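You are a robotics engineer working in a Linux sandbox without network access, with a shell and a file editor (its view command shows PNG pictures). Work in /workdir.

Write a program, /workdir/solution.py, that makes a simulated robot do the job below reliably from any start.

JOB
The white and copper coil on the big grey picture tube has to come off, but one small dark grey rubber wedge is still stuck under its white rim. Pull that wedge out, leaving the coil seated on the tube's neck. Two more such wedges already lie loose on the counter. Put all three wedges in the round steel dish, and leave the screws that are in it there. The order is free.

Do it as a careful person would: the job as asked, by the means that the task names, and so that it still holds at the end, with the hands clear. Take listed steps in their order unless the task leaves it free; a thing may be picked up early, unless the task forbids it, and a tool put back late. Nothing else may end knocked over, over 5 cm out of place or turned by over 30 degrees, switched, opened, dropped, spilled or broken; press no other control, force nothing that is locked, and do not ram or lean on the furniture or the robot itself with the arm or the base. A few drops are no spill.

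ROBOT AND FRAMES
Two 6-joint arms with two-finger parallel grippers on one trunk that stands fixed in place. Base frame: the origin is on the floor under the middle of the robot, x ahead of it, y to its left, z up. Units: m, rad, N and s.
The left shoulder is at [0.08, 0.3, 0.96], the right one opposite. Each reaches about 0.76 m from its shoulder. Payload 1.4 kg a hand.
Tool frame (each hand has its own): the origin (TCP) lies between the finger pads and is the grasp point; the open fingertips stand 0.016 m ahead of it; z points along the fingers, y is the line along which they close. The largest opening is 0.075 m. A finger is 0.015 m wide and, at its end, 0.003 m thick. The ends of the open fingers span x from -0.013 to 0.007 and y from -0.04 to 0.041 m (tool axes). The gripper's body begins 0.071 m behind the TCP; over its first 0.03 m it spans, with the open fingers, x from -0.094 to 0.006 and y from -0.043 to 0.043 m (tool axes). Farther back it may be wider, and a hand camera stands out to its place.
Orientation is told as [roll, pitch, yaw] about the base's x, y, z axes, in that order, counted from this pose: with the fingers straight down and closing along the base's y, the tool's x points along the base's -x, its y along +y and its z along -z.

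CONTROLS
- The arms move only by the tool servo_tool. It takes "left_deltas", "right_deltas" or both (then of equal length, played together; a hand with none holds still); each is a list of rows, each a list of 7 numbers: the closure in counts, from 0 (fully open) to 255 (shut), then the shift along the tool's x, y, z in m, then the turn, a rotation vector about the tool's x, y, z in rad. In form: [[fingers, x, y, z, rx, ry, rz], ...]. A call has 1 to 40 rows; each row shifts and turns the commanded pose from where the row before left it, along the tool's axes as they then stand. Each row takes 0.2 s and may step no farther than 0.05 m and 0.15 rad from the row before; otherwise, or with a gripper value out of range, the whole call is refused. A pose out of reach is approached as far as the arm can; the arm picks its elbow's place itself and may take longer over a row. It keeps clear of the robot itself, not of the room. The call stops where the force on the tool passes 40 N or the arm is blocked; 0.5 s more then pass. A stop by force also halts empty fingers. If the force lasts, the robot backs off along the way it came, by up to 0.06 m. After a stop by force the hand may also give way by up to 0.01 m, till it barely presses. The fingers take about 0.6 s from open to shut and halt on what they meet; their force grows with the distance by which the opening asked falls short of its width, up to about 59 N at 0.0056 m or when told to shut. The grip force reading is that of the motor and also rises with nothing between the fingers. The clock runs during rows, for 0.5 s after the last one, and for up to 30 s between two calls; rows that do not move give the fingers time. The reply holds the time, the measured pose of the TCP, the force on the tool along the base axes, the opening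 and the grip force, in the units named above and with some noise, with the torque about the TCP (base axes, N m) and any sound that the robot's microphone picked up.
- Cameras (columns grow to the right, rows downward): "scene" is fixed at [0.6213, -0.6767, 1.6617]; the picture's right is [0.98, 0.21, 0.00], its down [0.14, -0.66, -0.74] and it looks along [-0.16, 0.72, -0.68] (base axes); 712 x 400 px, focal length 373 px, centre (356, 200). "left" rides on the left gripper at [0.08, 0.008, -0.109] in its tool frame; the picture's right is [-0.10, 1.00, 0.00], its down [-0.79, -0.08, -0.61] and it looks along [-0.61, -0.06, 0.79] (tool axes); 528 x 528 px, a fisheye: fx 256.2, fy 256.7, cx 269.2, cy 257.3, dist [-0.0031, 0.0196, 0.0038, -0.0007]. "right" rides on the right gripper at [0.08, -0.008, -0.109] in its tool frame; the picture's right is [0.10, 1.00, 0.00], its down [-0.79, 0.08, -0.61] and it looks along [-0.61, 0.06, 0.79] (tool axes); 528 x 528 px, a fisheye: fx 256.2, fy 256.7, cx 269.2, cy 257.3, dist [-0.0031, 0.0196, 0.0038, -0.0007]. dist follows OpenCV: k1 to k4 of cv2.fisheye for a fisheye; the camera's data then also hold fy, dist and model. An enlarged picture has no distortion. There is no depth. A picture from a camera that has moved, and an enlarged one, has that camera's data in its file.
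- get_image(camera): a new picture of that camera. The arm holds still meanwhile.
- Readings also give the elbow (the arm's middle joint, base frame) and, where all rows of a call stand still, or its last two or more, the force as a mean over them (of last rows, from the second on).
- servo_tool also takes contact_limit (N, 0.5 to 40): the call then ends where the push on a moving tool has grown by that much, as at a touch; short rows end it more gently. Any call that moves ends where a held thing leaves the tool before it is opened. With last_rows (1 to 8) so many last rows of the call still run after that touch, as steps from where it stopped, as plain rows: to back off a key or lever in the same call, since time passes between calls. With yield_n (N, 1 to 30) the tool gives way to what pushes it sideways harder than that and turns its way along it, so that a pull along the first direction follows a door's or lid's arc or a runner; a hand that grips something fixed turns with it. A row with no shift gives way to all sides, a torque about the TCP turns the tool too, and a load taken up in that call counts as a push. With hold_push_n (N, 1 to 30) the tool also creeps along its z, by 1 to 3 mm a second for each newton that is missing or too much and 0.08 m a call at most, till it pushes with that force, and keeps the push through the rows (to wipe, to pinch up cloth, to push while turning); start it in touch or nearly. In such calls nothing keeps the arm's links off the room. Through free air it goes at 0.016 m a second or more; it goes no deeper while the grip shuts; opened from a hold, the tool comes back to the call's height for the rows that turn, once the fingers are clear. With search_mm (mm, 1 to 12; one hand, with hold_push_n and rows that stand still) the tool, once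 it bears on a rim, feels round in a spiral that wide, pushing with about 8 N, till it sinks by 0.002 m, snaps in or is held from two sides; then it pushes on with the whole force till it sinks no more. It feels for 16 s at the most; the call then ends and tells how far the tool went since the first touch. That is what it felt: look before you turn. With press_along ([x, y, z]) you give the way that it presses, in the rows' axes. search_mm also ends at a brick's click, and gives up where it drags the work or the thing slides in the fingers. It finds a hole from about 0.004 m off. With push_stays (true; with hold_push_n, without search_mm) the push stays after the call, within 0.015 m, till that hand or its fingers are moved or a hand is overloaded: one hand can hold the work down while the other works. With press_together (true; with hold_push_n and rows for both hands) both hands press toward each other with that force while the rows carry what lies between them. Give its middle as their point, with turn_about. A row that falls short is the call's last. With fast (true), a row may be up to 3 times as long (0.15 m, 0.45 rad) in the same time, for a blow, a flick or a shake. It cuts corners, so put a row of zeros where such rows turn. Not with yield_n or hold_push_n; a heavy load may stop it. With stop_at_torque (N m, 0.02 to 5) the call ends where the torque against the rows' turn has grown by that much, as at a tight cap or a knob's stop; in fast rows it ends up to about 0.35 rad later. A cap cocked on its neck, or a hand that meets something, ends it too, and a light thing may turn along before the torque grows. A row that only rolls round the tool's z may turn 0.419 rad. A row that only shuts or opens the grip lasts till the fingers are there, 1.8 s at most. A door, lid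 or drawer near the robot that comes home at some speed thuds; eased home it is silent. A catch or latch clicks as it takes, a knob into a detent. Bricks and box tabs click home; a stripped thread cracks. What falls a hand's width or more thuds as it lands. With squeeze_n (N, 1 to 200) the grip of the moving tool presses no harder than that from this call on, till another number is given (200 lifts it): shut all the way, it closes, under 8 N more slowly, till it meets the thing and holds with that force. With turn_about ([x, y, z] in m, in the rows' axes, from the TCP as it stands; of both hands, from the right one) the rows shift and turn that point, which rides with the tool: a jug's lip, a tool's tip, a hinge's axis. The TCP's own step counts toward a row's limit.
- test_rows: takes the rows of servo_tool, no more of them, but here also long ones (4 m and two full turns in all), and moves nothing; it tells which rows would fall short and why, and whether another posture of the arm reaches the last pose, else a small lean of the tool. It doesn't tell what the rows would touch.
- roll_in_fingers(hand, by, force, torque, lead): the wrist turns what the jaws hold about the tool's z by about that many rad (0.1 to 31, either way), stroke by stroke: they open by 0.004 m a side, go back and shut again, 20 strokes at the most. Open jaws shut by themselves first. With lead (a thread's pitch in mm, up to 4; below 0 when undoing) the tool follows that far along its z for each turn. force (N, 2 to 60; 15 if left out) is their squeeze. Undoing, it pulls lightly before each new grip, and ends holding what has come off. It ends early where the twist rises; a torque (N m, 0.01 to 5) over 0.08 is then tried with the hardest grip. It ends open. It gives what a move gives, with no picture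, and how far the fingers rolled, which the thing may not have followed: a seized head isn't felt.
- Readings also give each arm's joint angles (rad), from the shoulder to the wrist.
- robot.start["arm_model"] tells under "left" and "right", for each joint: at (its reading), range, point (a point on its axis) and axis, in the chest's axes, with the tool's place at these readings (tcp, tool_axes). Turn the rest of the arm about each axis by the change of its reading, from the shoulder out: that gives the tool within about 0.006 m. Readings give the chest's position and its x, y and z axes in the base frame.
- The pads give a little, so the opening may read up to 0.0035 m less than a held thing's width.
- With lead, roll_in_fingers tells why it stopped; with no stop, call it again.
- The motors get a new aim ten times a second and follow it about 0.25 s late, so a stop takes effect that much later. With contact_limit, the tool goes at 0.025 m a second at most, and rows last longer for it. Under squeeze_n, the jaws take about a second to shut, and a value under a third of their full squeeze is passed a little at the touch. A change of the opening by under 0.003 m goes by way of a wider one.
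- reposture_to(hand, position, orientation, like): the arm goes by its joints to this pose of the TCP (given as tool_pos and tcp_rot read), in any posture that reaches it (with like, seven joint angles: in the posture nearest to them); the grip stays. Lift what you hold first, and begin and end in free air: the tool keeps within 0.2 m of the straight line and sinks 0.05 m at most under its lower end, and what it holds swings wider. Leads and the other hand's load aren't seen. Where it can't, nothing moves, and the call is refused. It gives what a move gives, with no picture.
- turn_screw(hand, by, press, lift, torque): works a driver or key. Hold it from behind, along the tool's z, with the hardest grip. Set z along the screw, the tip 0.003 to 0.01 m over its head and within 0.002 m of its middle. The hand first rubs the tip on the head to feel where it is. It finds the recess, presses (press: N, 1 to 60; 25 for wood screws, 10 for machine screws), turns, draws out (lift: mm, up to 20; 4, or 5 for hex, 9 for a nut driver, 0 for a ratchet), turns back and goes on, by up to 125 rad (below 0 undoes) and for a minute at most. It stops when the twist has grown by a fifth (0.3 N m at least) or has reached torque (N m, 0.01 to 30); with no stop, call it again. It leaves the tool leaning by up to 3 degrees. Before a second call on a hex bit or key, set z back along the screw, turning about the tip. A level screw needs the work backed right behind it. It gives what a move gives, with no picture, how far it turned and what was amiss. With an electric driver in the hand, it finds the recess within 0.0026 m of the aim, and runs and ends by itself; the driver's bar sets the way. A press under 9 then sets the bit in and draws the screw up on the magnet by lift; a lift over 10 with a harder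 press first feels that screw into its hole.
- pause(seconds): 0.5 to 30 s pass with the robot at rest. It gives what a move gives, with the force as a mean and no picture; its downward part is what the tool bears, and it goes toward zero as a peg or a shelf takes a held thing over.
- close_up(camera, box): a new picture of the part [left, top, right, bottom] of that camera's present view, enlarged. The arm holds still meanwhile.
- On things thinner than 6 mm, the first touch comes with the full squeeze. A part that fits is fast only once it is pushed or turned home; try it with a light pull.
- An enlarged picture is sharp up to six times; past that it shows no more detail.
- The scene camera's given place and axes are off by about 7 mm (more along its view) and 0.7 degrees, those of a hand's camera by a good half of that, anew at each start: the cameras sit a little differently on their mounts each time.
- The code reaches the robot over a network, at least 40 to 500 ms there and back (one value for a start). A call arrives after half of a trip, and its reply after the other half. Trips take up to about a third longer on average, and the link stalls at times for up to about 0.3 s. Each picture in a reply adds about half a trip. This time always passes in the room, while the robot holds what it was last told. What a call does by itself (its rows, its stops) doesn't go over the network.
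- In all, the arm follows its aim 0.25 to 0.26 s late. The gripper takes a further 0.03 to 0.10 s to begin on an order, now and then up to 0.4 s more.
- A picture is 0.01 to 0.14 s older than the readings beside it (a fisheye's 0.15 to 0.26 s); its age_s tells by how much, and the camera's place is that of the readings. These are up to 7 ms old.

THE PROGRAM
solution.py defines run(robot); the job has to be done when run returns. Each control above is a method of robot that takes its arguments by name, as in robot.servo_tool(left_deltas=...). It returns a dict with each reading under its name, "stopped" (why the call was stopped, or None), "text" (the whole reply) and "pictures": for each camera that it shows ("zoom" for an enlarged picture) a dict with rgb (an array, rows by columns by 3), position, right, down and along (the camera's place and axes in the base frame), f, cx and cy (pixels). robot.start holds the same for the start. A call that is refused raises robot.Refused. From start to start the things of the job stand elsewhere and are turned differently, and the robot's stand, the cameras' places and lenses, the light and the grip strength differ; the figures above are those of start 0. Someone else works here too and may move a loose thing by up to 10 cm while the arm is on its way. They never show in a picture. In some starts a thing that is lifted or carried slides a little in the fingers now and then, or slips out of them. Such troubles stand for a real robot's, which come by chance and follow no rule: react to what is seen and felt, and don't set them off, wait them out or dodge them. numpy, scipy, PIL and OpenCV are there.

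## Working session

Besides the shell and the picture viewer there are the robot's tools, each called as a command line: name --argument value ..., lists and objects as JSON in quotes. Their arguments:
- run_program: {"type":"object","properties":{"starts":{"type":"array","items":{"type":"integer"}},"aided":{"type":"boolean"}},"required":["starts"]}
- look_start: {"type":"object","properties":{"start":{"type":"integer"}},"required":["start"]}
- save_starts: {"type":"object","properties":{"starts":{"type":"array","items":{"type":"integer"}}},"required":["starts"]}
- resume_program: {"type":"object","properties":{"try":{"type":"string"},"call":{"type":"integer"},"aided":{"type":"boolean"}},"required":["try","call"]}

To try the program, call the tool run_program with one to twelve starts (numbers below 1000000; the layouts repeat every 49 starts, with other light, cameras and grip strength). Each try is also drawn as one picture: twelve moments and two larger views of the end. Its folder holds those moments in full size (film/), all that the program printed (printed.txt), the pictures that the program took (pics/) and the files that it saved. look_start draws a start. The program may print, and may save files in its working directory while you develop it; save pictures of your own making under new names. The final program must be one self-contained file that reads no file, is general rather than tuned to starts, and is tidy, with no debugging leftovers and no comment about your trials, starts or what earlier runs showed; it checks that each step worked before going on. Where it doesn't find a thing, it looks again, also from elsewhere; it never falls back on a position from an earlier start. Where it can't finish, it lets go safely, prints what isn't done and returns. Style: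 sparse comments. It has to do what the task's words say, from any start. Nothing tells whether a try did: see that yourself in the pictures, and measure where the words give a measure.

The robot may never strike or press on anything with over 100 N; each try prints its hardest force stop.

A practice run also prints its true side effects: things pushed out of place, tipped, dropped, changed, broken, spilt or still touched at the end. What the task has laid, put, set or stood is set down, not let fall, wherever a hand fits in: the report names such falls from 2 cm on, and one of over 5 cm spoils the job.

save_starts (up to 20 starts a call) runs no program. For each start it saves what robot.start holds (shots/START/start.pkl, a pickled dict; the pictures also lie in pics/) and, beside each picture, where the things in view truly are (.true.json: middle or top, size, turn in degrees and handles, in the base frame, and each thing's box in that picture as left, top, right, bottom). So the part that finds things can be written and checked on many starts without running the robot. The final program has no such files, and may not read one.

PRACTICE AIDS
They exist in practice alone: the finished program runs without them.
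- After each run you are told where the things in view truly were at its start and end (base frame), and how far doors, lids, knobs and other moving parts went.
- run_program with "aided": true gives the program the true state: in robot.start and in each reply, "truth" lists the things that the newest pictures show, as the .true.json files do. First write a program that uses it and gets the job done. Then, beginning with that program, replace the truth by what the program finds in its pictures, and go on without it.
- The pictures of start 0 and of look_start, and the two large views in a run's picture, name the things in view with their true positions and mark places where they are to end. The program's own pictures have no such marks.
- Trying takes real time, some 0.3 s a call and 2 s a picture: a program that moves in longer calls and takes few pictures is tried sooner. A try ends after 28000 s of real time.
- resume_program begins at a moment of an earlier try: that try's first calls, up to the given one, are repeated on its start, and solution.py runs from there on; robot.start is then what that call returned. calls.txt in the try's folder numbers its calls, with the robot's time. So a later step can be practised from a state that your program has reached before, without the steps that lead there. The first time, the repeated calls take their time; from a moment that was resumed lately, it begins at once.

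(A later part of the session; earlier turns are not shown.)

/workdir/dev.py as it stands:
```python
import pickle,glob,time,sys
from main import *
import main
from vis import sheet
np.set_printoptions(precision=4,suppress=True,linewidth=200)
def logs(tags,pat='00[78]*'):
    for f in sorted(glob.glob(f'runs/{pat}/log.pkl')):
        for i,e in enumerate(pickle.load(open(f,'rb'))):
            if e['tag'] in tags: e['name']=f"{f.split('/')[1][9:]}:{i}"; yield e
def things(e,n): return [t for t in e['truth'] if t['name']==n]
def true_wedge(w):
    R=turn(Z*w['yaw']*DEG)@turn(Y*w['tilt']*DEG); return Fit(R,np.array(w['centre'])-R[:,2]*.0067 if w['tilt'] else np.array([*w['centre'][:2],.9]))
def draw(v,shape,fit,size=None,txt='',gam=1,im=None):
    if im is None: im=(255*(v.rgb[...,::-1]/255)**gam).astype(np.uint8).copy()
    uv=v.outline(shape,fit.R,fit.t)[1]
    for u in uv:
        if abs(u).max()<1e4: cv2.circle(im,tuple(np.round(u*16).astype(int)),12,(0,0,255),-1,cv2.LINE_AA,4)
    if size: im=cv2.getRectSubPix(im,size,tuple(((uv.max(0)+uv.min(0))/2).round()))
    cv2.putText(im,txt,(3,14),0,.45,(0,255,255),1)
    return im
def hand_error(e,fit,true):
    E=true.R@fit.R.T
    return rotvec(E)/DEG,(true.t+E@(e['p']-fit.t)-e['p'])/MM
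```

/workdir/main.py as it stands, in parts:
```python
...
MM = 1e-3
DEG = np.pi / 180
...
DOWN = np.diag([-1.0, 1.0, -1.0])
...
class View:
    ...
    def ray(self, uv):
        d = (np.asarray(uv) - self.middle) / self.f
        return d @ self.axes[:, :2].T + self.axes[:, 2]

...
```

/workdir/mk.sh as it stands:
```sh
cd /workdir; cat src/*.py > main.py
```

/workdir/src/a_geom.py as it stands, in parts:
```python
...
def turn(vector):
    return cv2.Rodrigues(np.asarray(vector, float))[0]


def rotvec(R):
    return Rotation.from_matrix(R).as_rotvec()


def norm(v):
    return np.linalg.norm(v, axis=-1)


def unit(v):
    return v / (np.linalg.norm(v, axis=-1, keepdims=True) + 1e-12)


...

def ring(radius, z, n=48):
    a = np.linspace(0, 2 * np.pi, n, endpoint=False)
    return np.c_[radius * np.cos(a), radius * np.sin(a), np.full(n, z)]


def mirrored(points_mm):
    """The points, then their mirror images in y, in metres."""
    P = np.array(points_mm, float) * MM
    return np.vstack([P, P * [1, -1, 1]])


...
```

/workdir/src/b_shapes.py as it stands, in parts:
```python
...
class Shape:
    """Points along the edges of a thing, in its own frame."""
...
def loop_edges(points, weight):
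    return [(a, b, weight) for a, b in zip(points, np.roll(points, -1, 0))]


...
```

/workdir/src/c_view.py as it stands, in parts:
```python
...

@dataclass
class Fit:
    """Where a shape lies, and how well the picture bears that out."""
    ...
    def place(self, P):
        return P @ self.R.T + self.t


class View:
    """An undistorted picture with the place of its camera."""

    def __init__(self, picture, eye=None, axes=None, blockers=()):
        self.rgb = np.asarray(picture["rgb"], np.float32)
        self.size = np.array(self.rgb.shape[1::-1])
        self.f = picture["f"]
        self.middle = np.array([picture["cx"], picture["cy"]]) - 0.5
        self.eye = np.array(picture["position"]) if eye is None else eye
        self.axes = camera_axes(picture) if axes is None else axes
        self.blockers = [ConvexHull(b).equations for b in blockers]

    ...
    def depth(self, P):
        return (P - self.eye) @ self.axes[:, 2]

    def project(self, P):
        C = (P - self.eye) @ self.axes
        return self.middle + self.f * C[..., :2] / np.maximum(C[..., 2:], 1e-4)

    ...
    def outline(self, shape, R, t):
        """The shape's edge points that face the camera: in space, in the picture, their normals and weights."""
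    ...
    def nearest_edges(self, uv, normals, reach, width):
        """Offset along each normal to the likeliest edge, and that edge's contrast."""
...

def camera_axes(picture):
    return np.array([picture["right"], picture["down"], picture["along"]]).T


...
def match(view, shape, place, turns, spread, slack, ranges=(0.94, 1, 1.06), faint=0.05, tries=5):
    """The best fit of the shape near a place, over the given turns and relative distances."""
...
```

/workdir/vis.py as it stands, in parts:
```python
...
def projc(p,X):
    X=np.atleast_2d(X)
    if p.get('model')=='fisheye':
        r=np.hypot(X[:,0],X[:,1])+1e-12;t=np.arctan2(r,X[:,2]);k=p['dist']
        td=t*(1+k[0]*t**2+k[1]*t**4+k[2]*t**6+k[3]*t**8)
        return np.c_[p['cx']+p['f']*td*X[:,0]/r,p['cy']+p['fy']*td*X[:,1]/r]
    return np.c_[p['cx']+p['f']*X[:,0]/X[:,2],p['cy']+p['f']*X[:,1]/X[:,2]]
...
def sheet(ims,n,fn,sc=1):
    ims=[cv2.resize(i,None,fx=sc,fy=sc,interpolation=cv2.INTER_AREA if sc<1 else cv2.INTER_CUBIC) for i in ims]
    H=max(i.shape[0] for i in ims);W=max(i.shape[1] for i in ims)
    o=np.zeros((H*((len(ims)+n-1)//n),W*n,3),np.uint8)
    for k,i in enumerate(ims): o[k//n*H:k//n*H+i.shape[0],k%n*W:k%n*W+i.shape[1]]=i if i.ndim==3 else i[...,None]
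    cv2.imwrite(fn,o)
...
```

View /workdir/v/a.png

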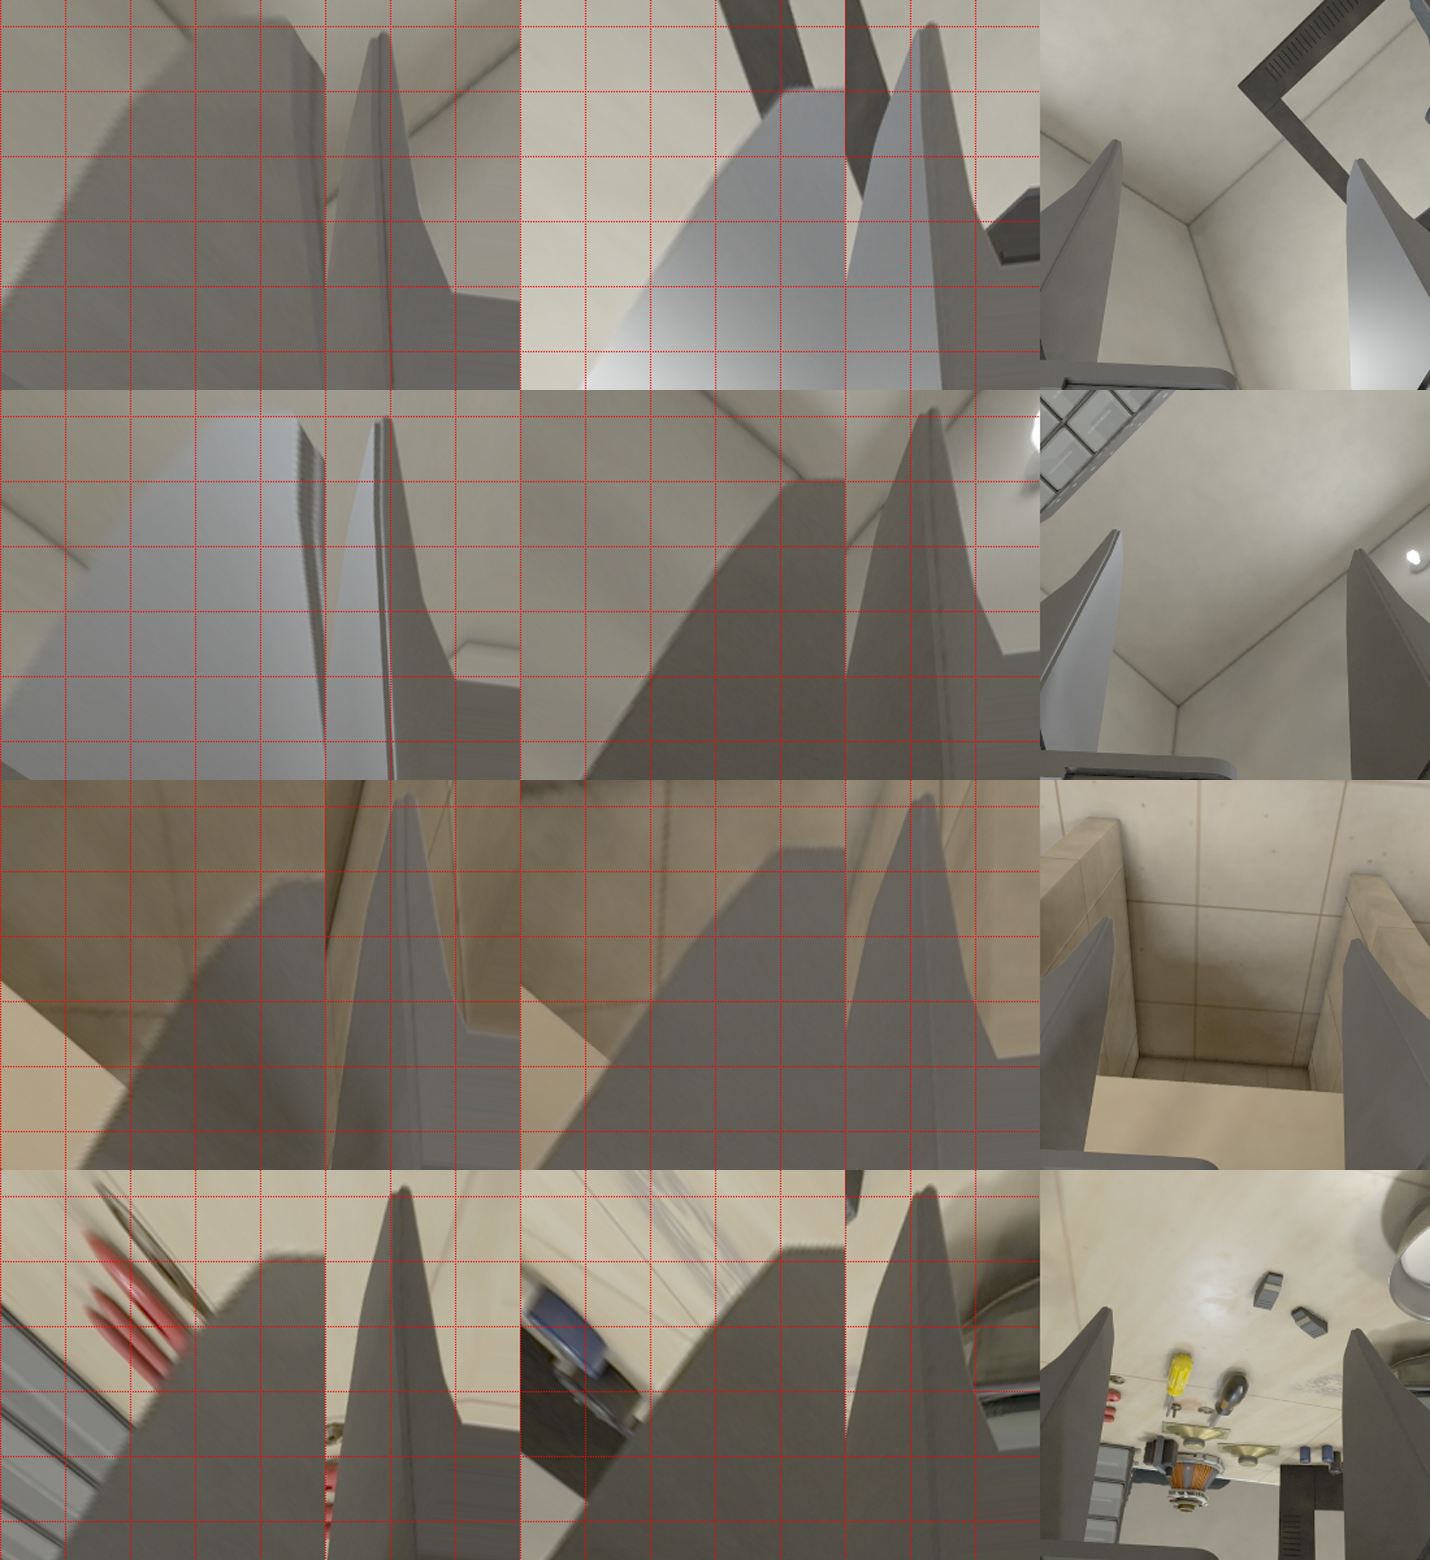

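```bash
cd /workdir && cat > t6.py <<'E'
from dev import *
from vis import projc
def pin(p,f=620,n=528):
    u,v=np.meshgrid(np.arange(n),np.arange(n));cx=cy=n/2
    Xc=np.c_[(u.ravel()+.5-cx)/f,(v.ravel()+.5-cy)/f,np.ones(n*n)]
    q=dict(p);q.update(rgb=cv2.remap(p['rgb'],(projc(p,Xc)-OFFS).reshape(n,n,2).astype(np.float32),None,cv2.INTER_CUBIC),f=f,cx=cx,cy=cy);return q
def tool_view(pic,p,R): return View(pic,(np.array(pic['position'])-p)@R,R.T@camera_axes(pic))
def fingers(m):
    a,b=np.split(mirrored(m),2)
    return Shape([(p,q,1) for s in(a,b) for p,q in zip(s,s[1:])],1.3*MM)
OFFS=0.
M=np.array([(-38,37.5,-25),(-18,37.5,1),(-5,37.5,16),(3,37.5,16),(3,40,16),(4.5,45,-8),(6,50,-22)],float)
V=[(e['name'],e['side'],tool_view(e['pic'],e['p'],e['R'])) for e in logs(('g0',)) if e['gap']>.07]
nz=len(V)
fs=[f'shots/{i}/start.pkl' for i in range(60)]+sorted(glob.glob('runs/008*/start.pkl'))
for f in fs:
    st=pickle.load(open(f,'rb'))
    for s in('left','right'):
        R=Rotation.from_euler('xyz',st[s+'_tcp_rot']).as_matrix()@DOWN
        v=tool_view(pin(st['pictures'][s]),st[s+'_tool_pos'],R);v.rgb=v.rgb.astype(np.uint8);V.append((f.split('/')[1],s,v))
for it in range(3):
    S=fingers(M);obs=[];out=[]
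    for n,s,v in V:
        r8=v.rgb;v.rgb=v.rgb.astype(np.float32)
        fit=match(v,S,np.zeros(3),[np.eye(3)],.012,np.array([.3,.3,.3])*DEG,ranges=(.95,.975,1,1.025,1.05))
        P,uv,nn,w=v.outline(S,fit.R,fit.t);off,c=v.nearest_edges(uv,nn,4,3)
        ok=c>.08;obs.append((v,fit,(uv+nn*off[:,None])[ok],np.where(ok)[0]));out.append(np.r_[fit.t/MM,rotvec(fit.R)/DEG,fit.score]);v.__dict__.pop('smooth',0);v.rgb=r8
    out=np.array(out);good=out[:,6]>.5;mean=out[nz:][good[nz:],:3].mean(0)
    print(it,good.mean(),mean,out[good].std(0),np.percentile(out[:,6],[0,5,50]))
    a,b=np.split(mirrored(M),2);seg=np.concatenate([[k*7+j]*max(1,round(norm(s[j+1]-s[j])/S.step)) for k,s in enumerate((a,b)) for j in range(6)])
    def res(x):
        Q=mirrored(x.reshape(-1,3));r=[(x-M.ravel())*.3]
        for (v,fit,uv,idx),g in list(zip(obs,good))[:nz]:
            if not g: continue
            U=v.project(fit.place(Q));A=U[seg[idx]];d=unit(U[seg[idx]+1]-A);r.append((uv-A)[:,0]*d[:,1]-(uv-A)[:,1]*d[:,0])
        return np.concatenate(r)
    M=least_squares(res,M.ravel(),loss='soft_l1',f_scale=.5).x.reshape(-1,3)
    print(M.round(1).tolist())
for (n,s,v),o in zip(V,out):
    if ':' in n or 'start' in n or o[6]<.55: print(n,s,o.round(2))
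for s in('left','right'): print(s,out[[i for i,x in enumerate(V) if x[1]==s and i>=nz and good[i]]].mean(0))
E
time python3 t6.py
```

```text
0 0.12048192771084337 [ 0.5829 -1.3566  1.2747] [3.9094 1.5279 5.0219 0.0601 0.023  0.0585 0.0284] [0.2567 0.323  0.4209]
[[-40.6, 39.0, -22.4], [-18.0, 37.4, 1.5], [-5.2, 37.2, 14.3], [3.9, 37.2, 14.2], [4.5, 39.7, 14.9], [3.8, 45.7, -8.4], [6.5, 49.2, -22.1]]
1 0.7048192771084337 [ 1.5381 -0.6258  0.3494] [3.3955 2.1189 4.6866 0.1112 0.0432 0.1223 0.0671] [0.3829 0.4391 0.5442]
[[-40.7, 39.1, -22.3], [-18.1, 37.3, 1.1], [-5.7, 37.3, 14.3], [4.5, 37.2, 14.2], [4.2, 40.3, 16.5], [4.6, 45.0, -10.6], [3.7, 51.5, -20.9]]
2 0.891566265060241 [ 1.3602 -0.8399  0.5524] [3.3887 2.1697 4.5161 0.1168 0.0511 0.1225 0.082 ] [0.4035 0.4661 0.596 ]
[[-40.7, 39.1, -22.3], [-18.3, 37.3, 1.1], [-5.8, 37.3, 14.5], [4.6, 37.3, 14.4], [4.8, 40.1, 15.5], [4.7, 45.0, -11.5], [1.9, 52.1, -19.7]]
11:28 right [-1.98 -0.4   3.78 -0.14  0.07  0.18  0.8 ]
11:54 left [ 4.92  0.88 -1.47  0.03  0.17 -0.01  0.84]
2:28 right [-0.4  -2.17  5.14  0.09  0.16 -0.04  0.84]
2:56 left [ 1.41 -2.35 -0.02 -0.18 -0.04  0.09  0.83]
27:28 right [ 2.82  1.34  6.21 -0.09  0.05  0.16  0.82]
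27:50 left [ 2.04 -2.54  1.79 -0.04  0.14 -0.04  0.85]
101:4 right [ 6.97 -0.77 -3.62  0.1   0.09 -0.04  0.73]
101:5 left [ 2.81  2.14 -5.19  0.01 -0.02 -0.01  0.68]
101:8 right [ 6.75 -0.18 -3.27  0.06  0.14 -0.03  0.81]
110:4 right [-4.41  0.02  0.62 -0.35  0.08  0.37  0.78]
110:5 left [ 1.43 -1.9   2.4   0.03  0.06 -0.02  0.72]
110:8 right [-4.41  0.27  0.21 -0.22  0.06  0.37  0.67]
116:4 right [-2.42 -2.2  -3.24  0.19 -0.04 -0.17  0.72]
116:5 left [-4.17 -1.77  4.98  0.12  0.05 -0.11  0.73]
116:8 right [-2.48 -1.76 -3.62  0.17  0.04 -0.16  0.72]
118:4 right [ 0.03  0.03  0.14  0.08  0.01 -0.15  0.73]
118:5 left [ 6.34 -0.99  4.12  0.22 -0.   -0.23  0.73]
118:8 right [-0.67  0.2  -0.16  0.26  0.03 -0.19  0.74]
120:4 right [ 2.57  0.79 -8.67 -0.02  0.03 -0.04  0.75]
120:5 left [ 3.73  4.27 -8.49 -0.03 -0.04  0.15  0.76]
120:8 right [ 2.5   0.82 -8.61  0.05  0.04 -0.03  0.77]
126:4 right [ 3.63 -4.01  4.06 -0.04  0.    0.07  0.75]
126:5 left [-2.42 -2.51  6.76  0.07  0.14 -0.08  0.65]
126:8 right [ 3.91 -4.52  4.55 -0.07  0.07  0.09  0.83]
132:4 right [-0.17 -1.14  1.08  0.06  0.    0.    0.77]
132:5 left [-5.74  0.11 12.2  -0.2   0.07  0.21  0.7 ]
132:8 right [-1.05 -1.03  1.22  0.17  0.06 -0.08  0.68]
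145:4 right [ 4.82  0.05 -4.01 -0.09  0.02 -0.01  0.75]
145:5 left [ 4.13  3.39 -3.93  0.06  0.04 -0.06  0.71]
145:8 right [ 4.25  0.21 -5.36  0.06  0.03 -0.07  0.7 ]
2 left [ 1.41 -2.68  0.17 -0.1  -0.04  0.1   0.53]
3 right [ 0.66  1.51  2.7  -0.01  0.04  0.02  0.52]
6 left [-0.11  0.69  4.03 -0.08 -0.07  0.08  0.53]
6 right [-2.9   1.66  7.25  0.17 -0.09 -0.23  0.46]
8 left [-0.42 -1.19  4.87  0.07  0.05  0.    0.52]
9 left [-1.89 -4.22 -1.4   0.12  0.01 -0.06  0.55]
9 right [ 0.34  1.47  3.05 -0.1   0.04  0.05  0.49]
10 left [ 8.49 -6.93 -1.94 -0.03  0.02  0.05  0.51]
10 right [-2.2   1.06  6.76  0.01 -0.01 -0.    0.44]
13 right [ 5.32 -1.56 -0.01  0.12 -0.02 -0.19  0.47]
14 left [-2.66 -0.3  -1.63 -0.07 -0.01  0.14  0.55]
14 right [ 0.92 -3.01  3.49 -0.13  0.04  0.12  0.48]
17 right [ 2.12  0.56 -4.89  0.05 -0.04 -0.05  0.54]
19 left [-1.49  0.09  6.74 -0.04  0.01  0.09  0.53]
19 right [ 2.5  -3.51 -4.31 -0.06 -0.04  0.02  0.54]
20 right [ 1.38 -2.59 -1.49 -0.06  0.03  0.04  0.42]
21 left [ 4.32  1.66  2.9  -0.06  0.01  0.05  0.53]
21 right [ 3.8  -0.09 -1.25  0.01 -0.   -0.06  0.49]
24 right [ 4.83 -2.47 -2.66  0.05 -0.02 -0.08  0.42]
27 right [ 3.18  0.72  5.96 -0.09  0.01  0.09  0.54]
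28 left [ 1.77 -2.45  2.55 -0.11 -0.09  0.14  0.53]
28 right [-2.32  0.82  3.57 -0.11  0.04  0.15  0.52]
29 left [-5.13 -3.13  4.29 -0.02 -0.02  0.01  0.54]
29 right [-7.89 -4.16  7.71 -0.07 -0.04  0.08  0.55]
33 left [ 4.97 -2.17  1.05  0.   -0.04 -0.03  0.53]
35 left [ 4.2  -1.83  1.71 -0.02 -0.05  0.04  0.46]
35 right [-2.69  0.62  2.74  0.12 -0.06 -0.16  0.48]
36 left [ 4.66  1.77 -4.73  0.1  -0.04 -0.04  0.54]
36 right [ 3.21 -0.79 -2.1  -0.02 -0.02 -0.04  0.53]
37 left [ 0.86  4.39  1.71  0.2  -0.05 -0.17  0.48]
37 right [ 2.74  1.41 -0.84 -0.13 -0.    0.08  0.52]
39 left [ 2.37 -0.49 -0.09  0.07 -0.   -0.02  0.51]
40 left [-0.24  0.3   8.68  0.07  0.05 -0.11  0.46]
41 left [ 7.83 -3.81 -6.38 -0.08 -0.08  0.08  0.54]
41 right [ 2.61  1.07 -3.92 -0.01  0.   -0.04  0.44]
42 left [-2.12 -0.23 -0.68 -0.16 -0.04  0.17  0.47]
42 right [ 7.03 -0.65  1.09 -0.18  0.04  0.13  0.5 ]
44 right [ 9.43 -2.62  1.47 -0.12  0.09  0.17  0.4 ]
45 left [ 1.71 -1.59  0.42  0.2  -0.02 -0.21  0.53]
47 left [ 0.16 -0.61  1.05 -0.12 -0.03  0.14  0.51]
49 left [ 0.03 -1.35 -1.34 -0.26 -0.02  0.25  0.51]
52 left [-1.68  0.09  2.08 -0.01 -0.04  0.01  0.52]
54 right [ 3.81 -3.85 -1.24 -0.16 -0.03  0.2   0.51]
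55 left [ 3.76  1.19  2.51 -0.1  -0.03  0.07  0.55]
57 left [-0.9  -3.78  1.48  0.07 -0.03 -0.03  0.51]
57 right [ 2.88  1.31  0.26 -0.01  0.01 -0.03  0.48]
59 left [ 7.68  1.02 -4.25 -0.06 -0.04  0.05  0.41]
008_start101 left [ 3.28  1.59 -5.29 -0.01 -0.02  0.    0.53]
008_start101 right [ 7.32 -1.08 -3.34  0.06  0.05 -0.06  0.62]
008_start110 left [ 1.94 -2.13  2.54  0.01  0.   -0.02  0.61]
008_start110 right [-4.06 -0.59  0.53 -0.31  0.14  0.36  0.67]
008_start116 left [-3.87 -2.09  4.85  0.1   0.06 -0.08  0.58]
008_start116 right [-2.03 -2.64 -2.97  0.09 -0.07 -0.12  0.59]
008_start118 left [ 6.81 -1.6   3.65  0.18 -0.03 -0.14  0.6 ]
008_start118 right [ 0.39 -0.13  0.07  0.01 -0.06 -0.08  0.58]
008_start120 left [ 4.11  3.92 -8.49 -0.05 -0.11  0.11  0.64]
008_start120 right [ 2.85  0.21 -9.01 -0.09 -0.04  0.02  0.61]
008_start126 left [-1.99 -3.    6.89  0.05  0.05  0.    0.51]
008_start126 right [ 3.92 -4.66  4.31 -0.03  0.    0.06  0.65]
008_start132 left [-5.25 -0.11 12.26 -0.19 -0.02  0.22  0.57]
008_start132 right [ 0.28 -1.48  0.93  0.01 -0.   -0.    0.64]
008_start145 left [ 4.56  3.19 -3.82  0.02 -0.   -0.04  0.56]
008_start145 right [ 5.23 -0.4  -4.05 -0.11 -0.04  0.03  0.64]
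left [ 1.6319 -0.7888  0.2783 -0.0162 -0.0076  0.0336  0.5749]
right [ 1.049  -0.8983  0.8665 -0.0337  0.0227  0.0109  0.601 ]
real	0m21.432s
user	0m21.737s
sys	0m0.885s
```

```bash
cd /workdir && python3 - <<'E'
import re
a=open('src/a_geom.py').read()
a=a.replace('''def ring(radius''','''def rotated(R, v):
    return (R @ np.asarray(v)[..., None])[..., 0]


@dataclass
class Pose:
    """One rigid placement, or a stack of them. A pose fitted to a picture carries the fit's score."""
    R: np.ndarray
    t: np.ndarray
    score: float = 0.0

    def __matmul__(self, other):
        return Pose(self.R @ other.R, rotated(self.R, other.t) + self.t, other.score)

    def __getitem__(self, index):
        return Pose(self.R[index], self.t[index])

    def inverse(self):
        return Pose(self.R.T, -self.t @ self.R)

    def shifted(self, by):
        return Pose(self.R, self.t + by, self.score)

    def at(self, point):
        return rotated(self.R, point) + self.t

    def place(self, points):
        return points @ np.swapaxes(self.R, -1, -2) + self.t[..., None, :]


def ring(radius''')
open('src/a_geom.py','w').write(a)
c=open('src/c_view.py').read()
i=c.index('@dataclass');j=c.index('class View')
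c=c[:i]+c[j:]
c=c.replace('Fit(','Pose(')
c=c.replace('''picture, eye=None, axes=None, blockers=()):''','''picture, camera=None, blockers=()):
        camera = camera or camera_pose(picture)''').replace('''        self.eye = np.array(picture["position"]) if eye is None else eye
        self.axes = camera_axes(picture) if axes is None else axes
''','''        self.eye, self.axes = camera.t, camera.R
''').replace('''def camera_axes(picture):
    return np.array([picture["right"], picture["down"], picture["along"]]).T
''','''def camera_pose(picture):
    return Pose(np.array([picture["right"], picture["down"], picture["along"]]).T, np.array(picture["position"]))
''')
open('src/c_view.py','w').write(c)
d=open('dev.py').read().replace('Fit(','Pose(');open('dev.py','w').write(d)
E
sh mk.sh; cat > s1.py <<'E'
from dev import *
ims=[]
for e in logs(('wide','d'),'008_start1[0134][1025]'):
    if e['side']=='left' and e['tag']=='d':continue
    im=e['pic']['rgb'][::-1,::-1,::-1].copy(); cv2.putText(im,e['name']+e['tag']+e['side'],(3,18),0,.6,(0,255,255),1); ims.append(im)
print(len(ims)); sheet(ims,5,'v/a.png',.75)
E
python3 s1.py
```

```text
20
```

View /workdir/v/a.png

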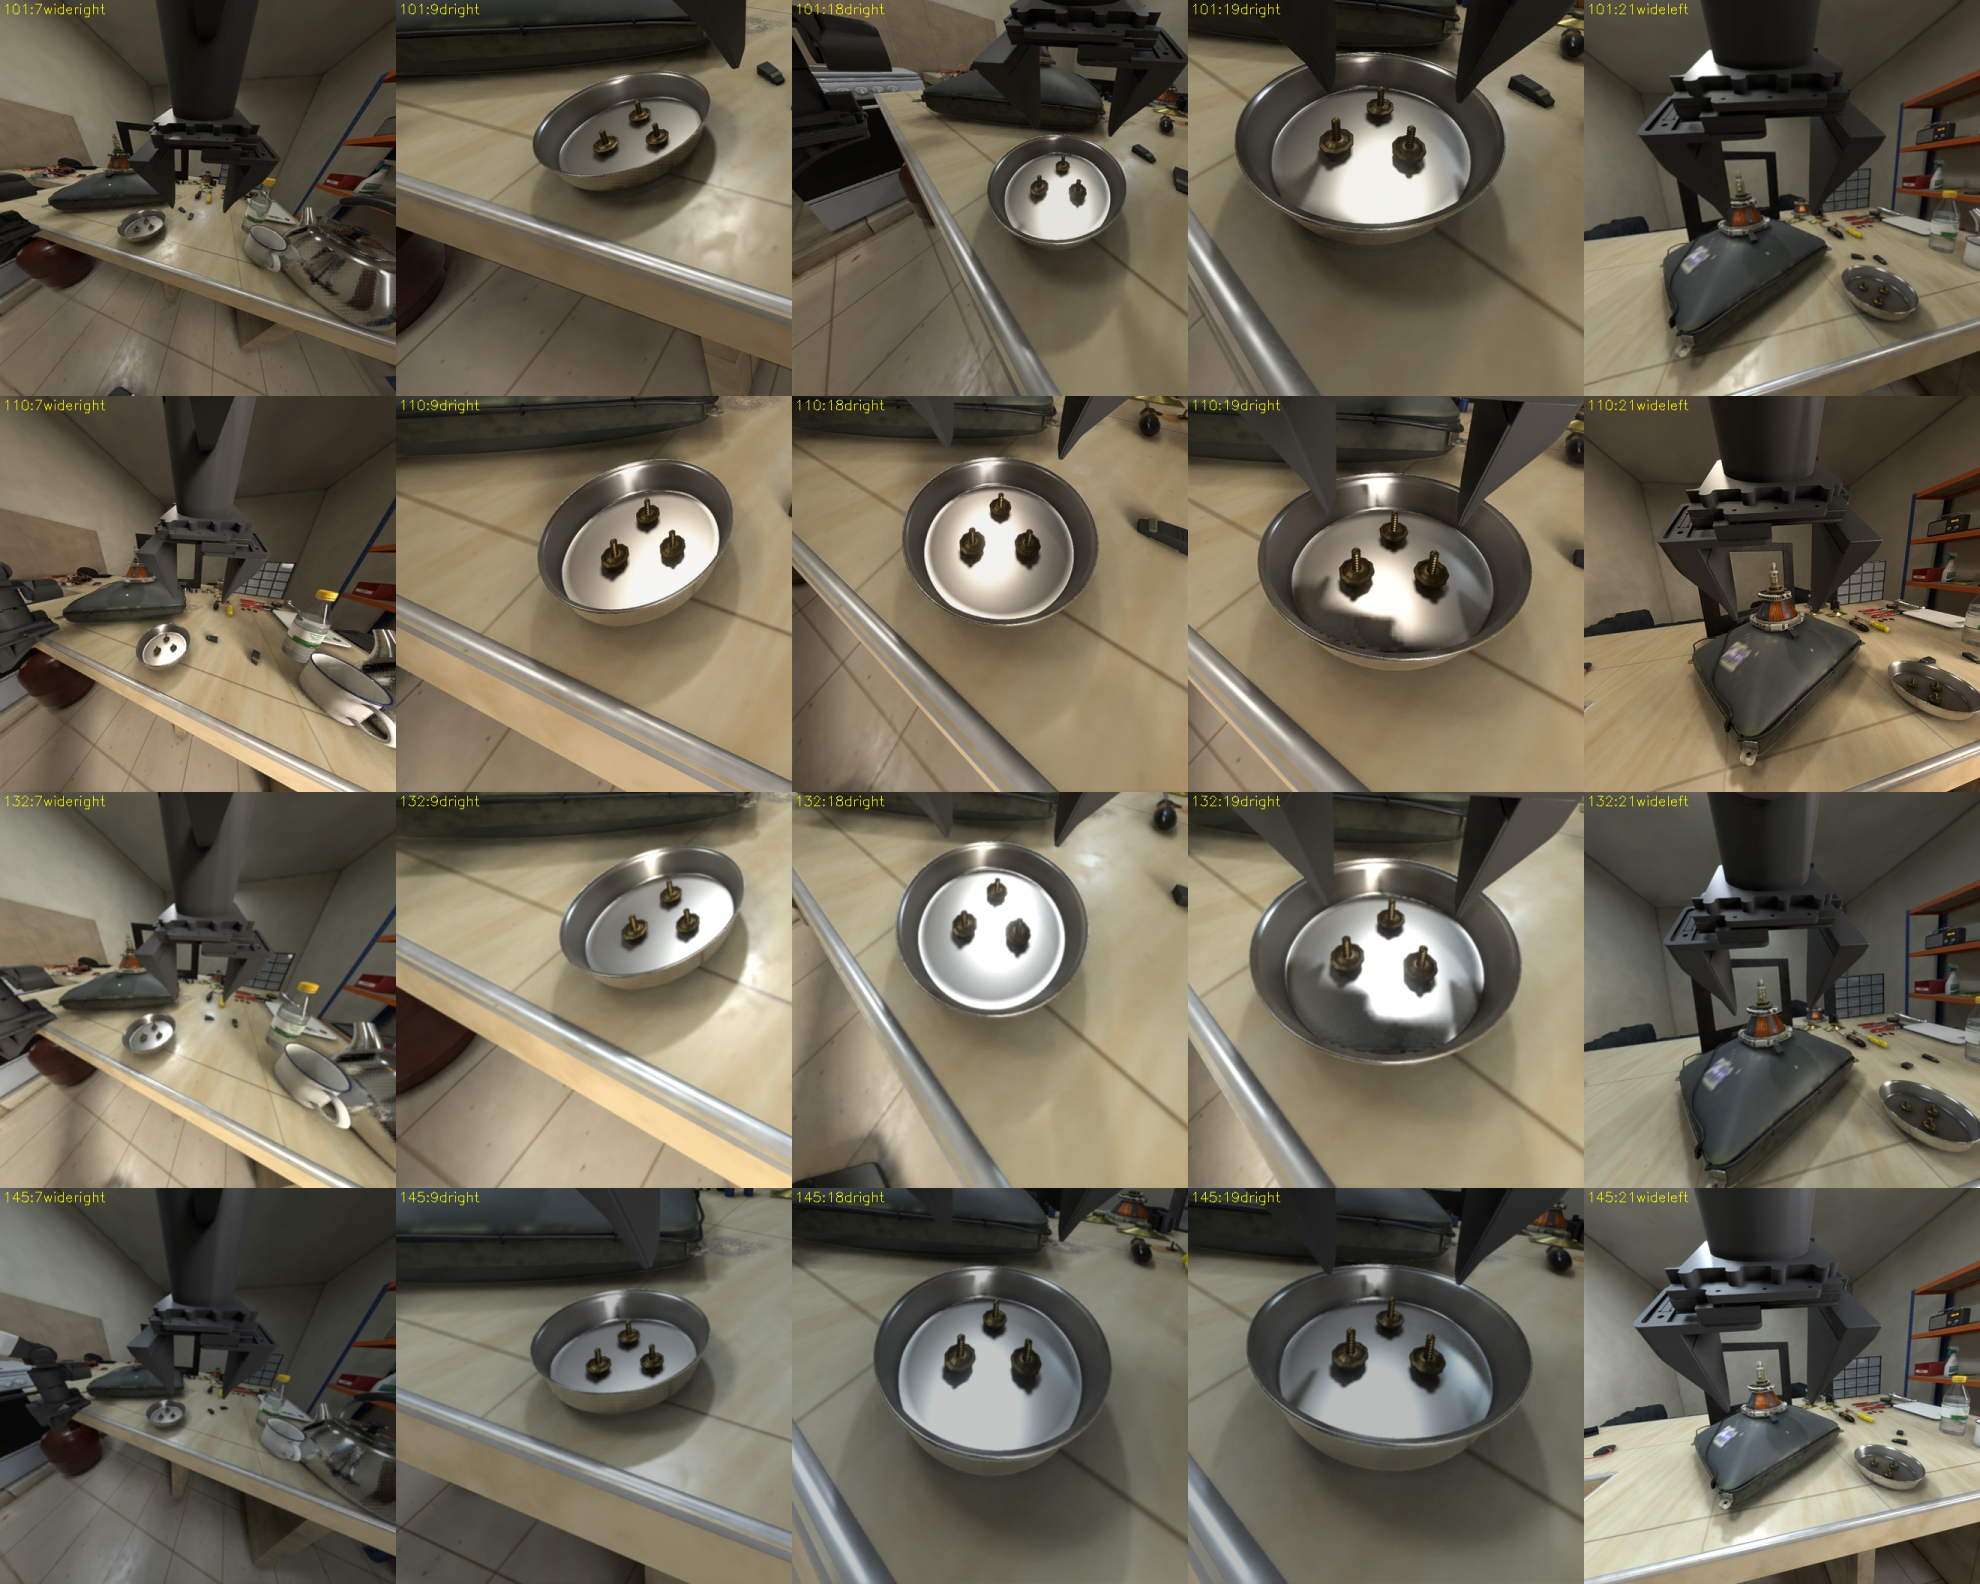

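```bash
cd /workdir && cat > t3.py <<'E'
from dev import *
def dish(x): return Shape(loop_edges(ring(x[0],.042,120),1)+loop_edges(ring(x[1],x[2],100),.6),3.8*MM,opening=(x[0],.042))
x=np.array([.0742,.0615,.014])
E=list(logs(('d','ss')))
for it in range(3):
  S=dish(x);obs=[];rr=[];ims=[]
  for e in E:
    v=View(e['pic']);D=np.array(things(e,'steel parts dish')[0]['centre']);D[2]=.9
    hand=e['tag']=='d';sl=np.array([3,3,.01] if hand else [.7,.7,.01])*DEG
    fit=Pose(np.eye(3),D)
    for k in(1,.4):
        turns=[turn(np.array([a,b,0])*DEG*k)@fit.R for a in(-3,0,3) for b in(-3,0,3)] if hand else [np.eye(3)]
        fit=match(v,S,fit.t,turns,.06*k,sl,ranges=1+k*np.linspace(-.08,.08,7))
    P,uv,nn,w=v.outline(S,fit.R,fit.t);st=S.step*v.f/v.depth(fit.t);off,c=v.nearest_edges(uv,nn,st*.5,st)
    ok=c>.1;isrim=((P-fit.t)@fit.R)[:,2]>.03
    if hand: obs.append((v,fit,(uv+nn*off[:,None])[ok],isrim[ok]))
    else: rr.append(norm(fit.t-v.eye)/norm(D-v.eye))
    r,dp=hand_error(e,fit,Pose(np.eye(3),D))
    if it==2:
        print(e['name'],e['tag'],e['side'][0],round(fit.score,2),r[:2].round(1),dp.round(0) if hand else '',end=' | ' )
        if len(ims)<6 and e['name'][:3] in('101','118'): ims.append(draw(v,S,fit,(520,400),e['name']))
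  sol=[]
  for v,fit,uv,isrim in obs:
    def res(y):
        R=turn([y[0],y[1],0])@fit.R;eye=(v.eye-fit.t-y[2:5])@R;d=v.ray(uv)@R
        z=np.where(isrim,.042,y[6]);P=eye+d*((z-eye[2])/d[:,2])[:,None]
        return (norm(P[:,:2])-np.where(isrim,x[0],y[5]))/MM
    sol.append(least_squares(res,np.r_[np.zeros(5),x[1:]],loss='cauchy',f_scale=.5,x_scale=[.02,.02]+[.001]*5).x[5:])
  print('\n',np.mean(rr),np.std(rr),np.percentile(sol,[25,50,75],axis=0).T)
  x[1:]=np.median(sol,0)
sheet(ims,3,'v/a.png')
E
time python3 t3.py
```

```text
 1.0010531513773573 0.008628741820350415 [[0.0615 0.0625 0.063 ]
 [0.0124 0.0135 0.0145]]

 1.0040133511949814 0.010630738666646534 [[0.0627 0.0631 0.0635]
 [0.0123 0.013  0.0135]]
11:3 ss r 0.73 [0.6 0.2]  | 11:33 d r 0.77 [ 1.  -1.3] [-8. -1.  3.] | 11:35 d r 0.75 [ 1.3 -0.8] [-6. -0.  3.] | 11:49 d l 0.74 [-0.2 -1.2] [ 0. -6.  3.] | 11:51 d l 0.73 [-0.2 -1.3] [-0. -7.  2.] | 11:53 d l 0.72 [-0.2 -1.5] [-0. -7.  0.] | 2:3 ss r 0.81 [0.3 0.3]  | 2:33 d r 0.85 [-1.8 -0.1] [-4. -3.  1.] | 2:35 d r 0.74 [-0.7 -0.2] [-4. -6. -1.] | 2:37 d r 0.78 [-2.1  0.4] [-4. -3. -1.] | 2:51 d l 0.68 [0.7 2.7] [ 4.  7. -6.] | 2:53 d l 0.7 [1.  2.5] [ 3.  7. -6.] | 2:55 d l 0.75 [1.4 1.8] [ 2.  5. -6.] | 27:3 ss r 0.79 [ 0.  -0.5]  | 27:33 d r 0.68 [-1.7  2.1] [ -5. -11.  -4.] | 27:35 d r 0.81 [-2.5  2.7] [ 1. -8. -0.] | 27:37 d r 0.75 [-2.4  3.3] [ 0. -9. -3.] | 27:49 d l 0.78 [ 1.5 -0.4] [ 3.  5. -5.] | 101:3 ss r 0.57 [ 0.  -0.6]  | 101:9 d r 0.71 [-1.8  4.1] [ 20. -10. -10.] | 101:18 d r 0.78 [-3.2  2.7] [  6.  -6. -14.] | 101:19 d r 0.77 [-3.8  3.1] [  5.  -7. -12.] | 101:30 d l 0.57 [0.7 3.4] [ 2.  2. -4.] | 101:31 d l 0.69 [1.6 1.2] [ 3.  0. -7.] | 110:3 ss r 0.75 [0.5 0.3]  | 110:9 d r 0.75 [ 1.  -2.7] [-8. -3.  0.] | 110:18 d r 0.8 [ 0.4 -2.5] [-8.  1.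  0.] | 110:19 d r 0.75 [ 0.2 -2.7] [-7.  1. -1.] | 110:30 d l 0.67 [2.6 1.5] [  5.  12. -11.] | 110:31 d l 0.72 [2.4 1.7] [  5.  12. -10.] | 116:3 ss r 0.75 [ 0.1 -0.4]  | 116:9 d r 0.74 [2.  3.3] [ -1.  -4. -11.] | 116:18 d r 0.83 [-0.1  3.5] [-4. -8. -9.] | 116:19 d r 0.76 [-0.2  3.2] [-5. -6. -8.] | 116:30 d l 0.73 [-0.3 -0.7] [-6.  3.  0.] | 116:31 d l 0.76 [-0.5 -0.8] [-5.  4.  1.] | 118:3 ss r 0.77 [-0.4 -0.9]  | 118:9 d r 0.66 [-1.6  3. ] [-4.  0. -3.] | 118:18 d r 0.79 [-3.   1.9] [  0.  -5. -11.] | 118:19 d r 0.77 [-2.8  1.8] [  0.  -7. -10.] | 118:30 d l 0.58 [-1.5  5.1] [ 3. 12. -5.] | 118:31 d l 0.65 [-0.4  4.8] [ 3. 11. -6.] | 120:3 ss r 0.79 [ 0.4 -0.4]  | 120:9 d r 0.7 [ 3.1 -0.3] [11. -9. -3.] | 120:18 d r 0.66 [3.2 0.8] [ 4.  2. -5.] | 120:19 d r 0.75 [2.6 0.3] [ 2.  2. -6.] | 120:30 d l 0.7 [ 1.9 -1. ] [ 4. -8. -5.] | 120:31 d l 0.75 [ 1.1 -1. ] [ 4. -8. -5.] | 126:3 ss r 0.78 [0.2 0.3]  | 126:9 d r 0.74 [0.8 4.8] [ 7. -3. -5.] | 126:18 d r 0.81 [-1.2  4.4] [ 1. -9. -6.] | 126:19 d r 0.74 [-1.6  4.9] [ 0. -9. -7.] | 126:30 d l 0.59 [-0.7  3.2] [-6. 12.  4.] | 126:31 d l 0.73 [0.  1.1] [-4. 10.  0.] | 132:3 ss r 0.78 [-0.  -0.2]  | 132:9 d r 0.68 [-0.2  0.7] [-7. -2. -2.] | 132:18 d r 0.77 [-1.   0.4] [-3. -2. -0.] | 132:19 d r 0.71 [-1.2  0.2] [-3. -1. -1.] | 132:30 d l 0.71 [-1.  -3.7] [-15.  -1.  13.] | 132:31 d l 0.72 [-1.1 -3.8] [-15.  -1.  13.] | 145:3 ss r 0.78 [-0.3 -0.3]  | 145:9 d r 0.7 [-1.3 -1.2] [ 4.  2. -0.] | 145:18 d r 0.73 [-1.7 -1.7] [4. 4. 0.] | 145:19 d r 0.77 [-1.6 -1. ] [ 4.  4. -1.] | 145:30 d l 0.65 [ 1.1 -0.6] [ 1. -6. -4.] | 145:31 d l 0.72 [ 1.5 -0.9] [ 1. -8. -4.] | 
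 1.0053935892519836 0.010591437108597357 [[0.0628 0.0631 0.0635]
 [0.012  0.013  0.0135]]
real	0m45.182s
user	0m44.761s
sys	0m0.462s
```

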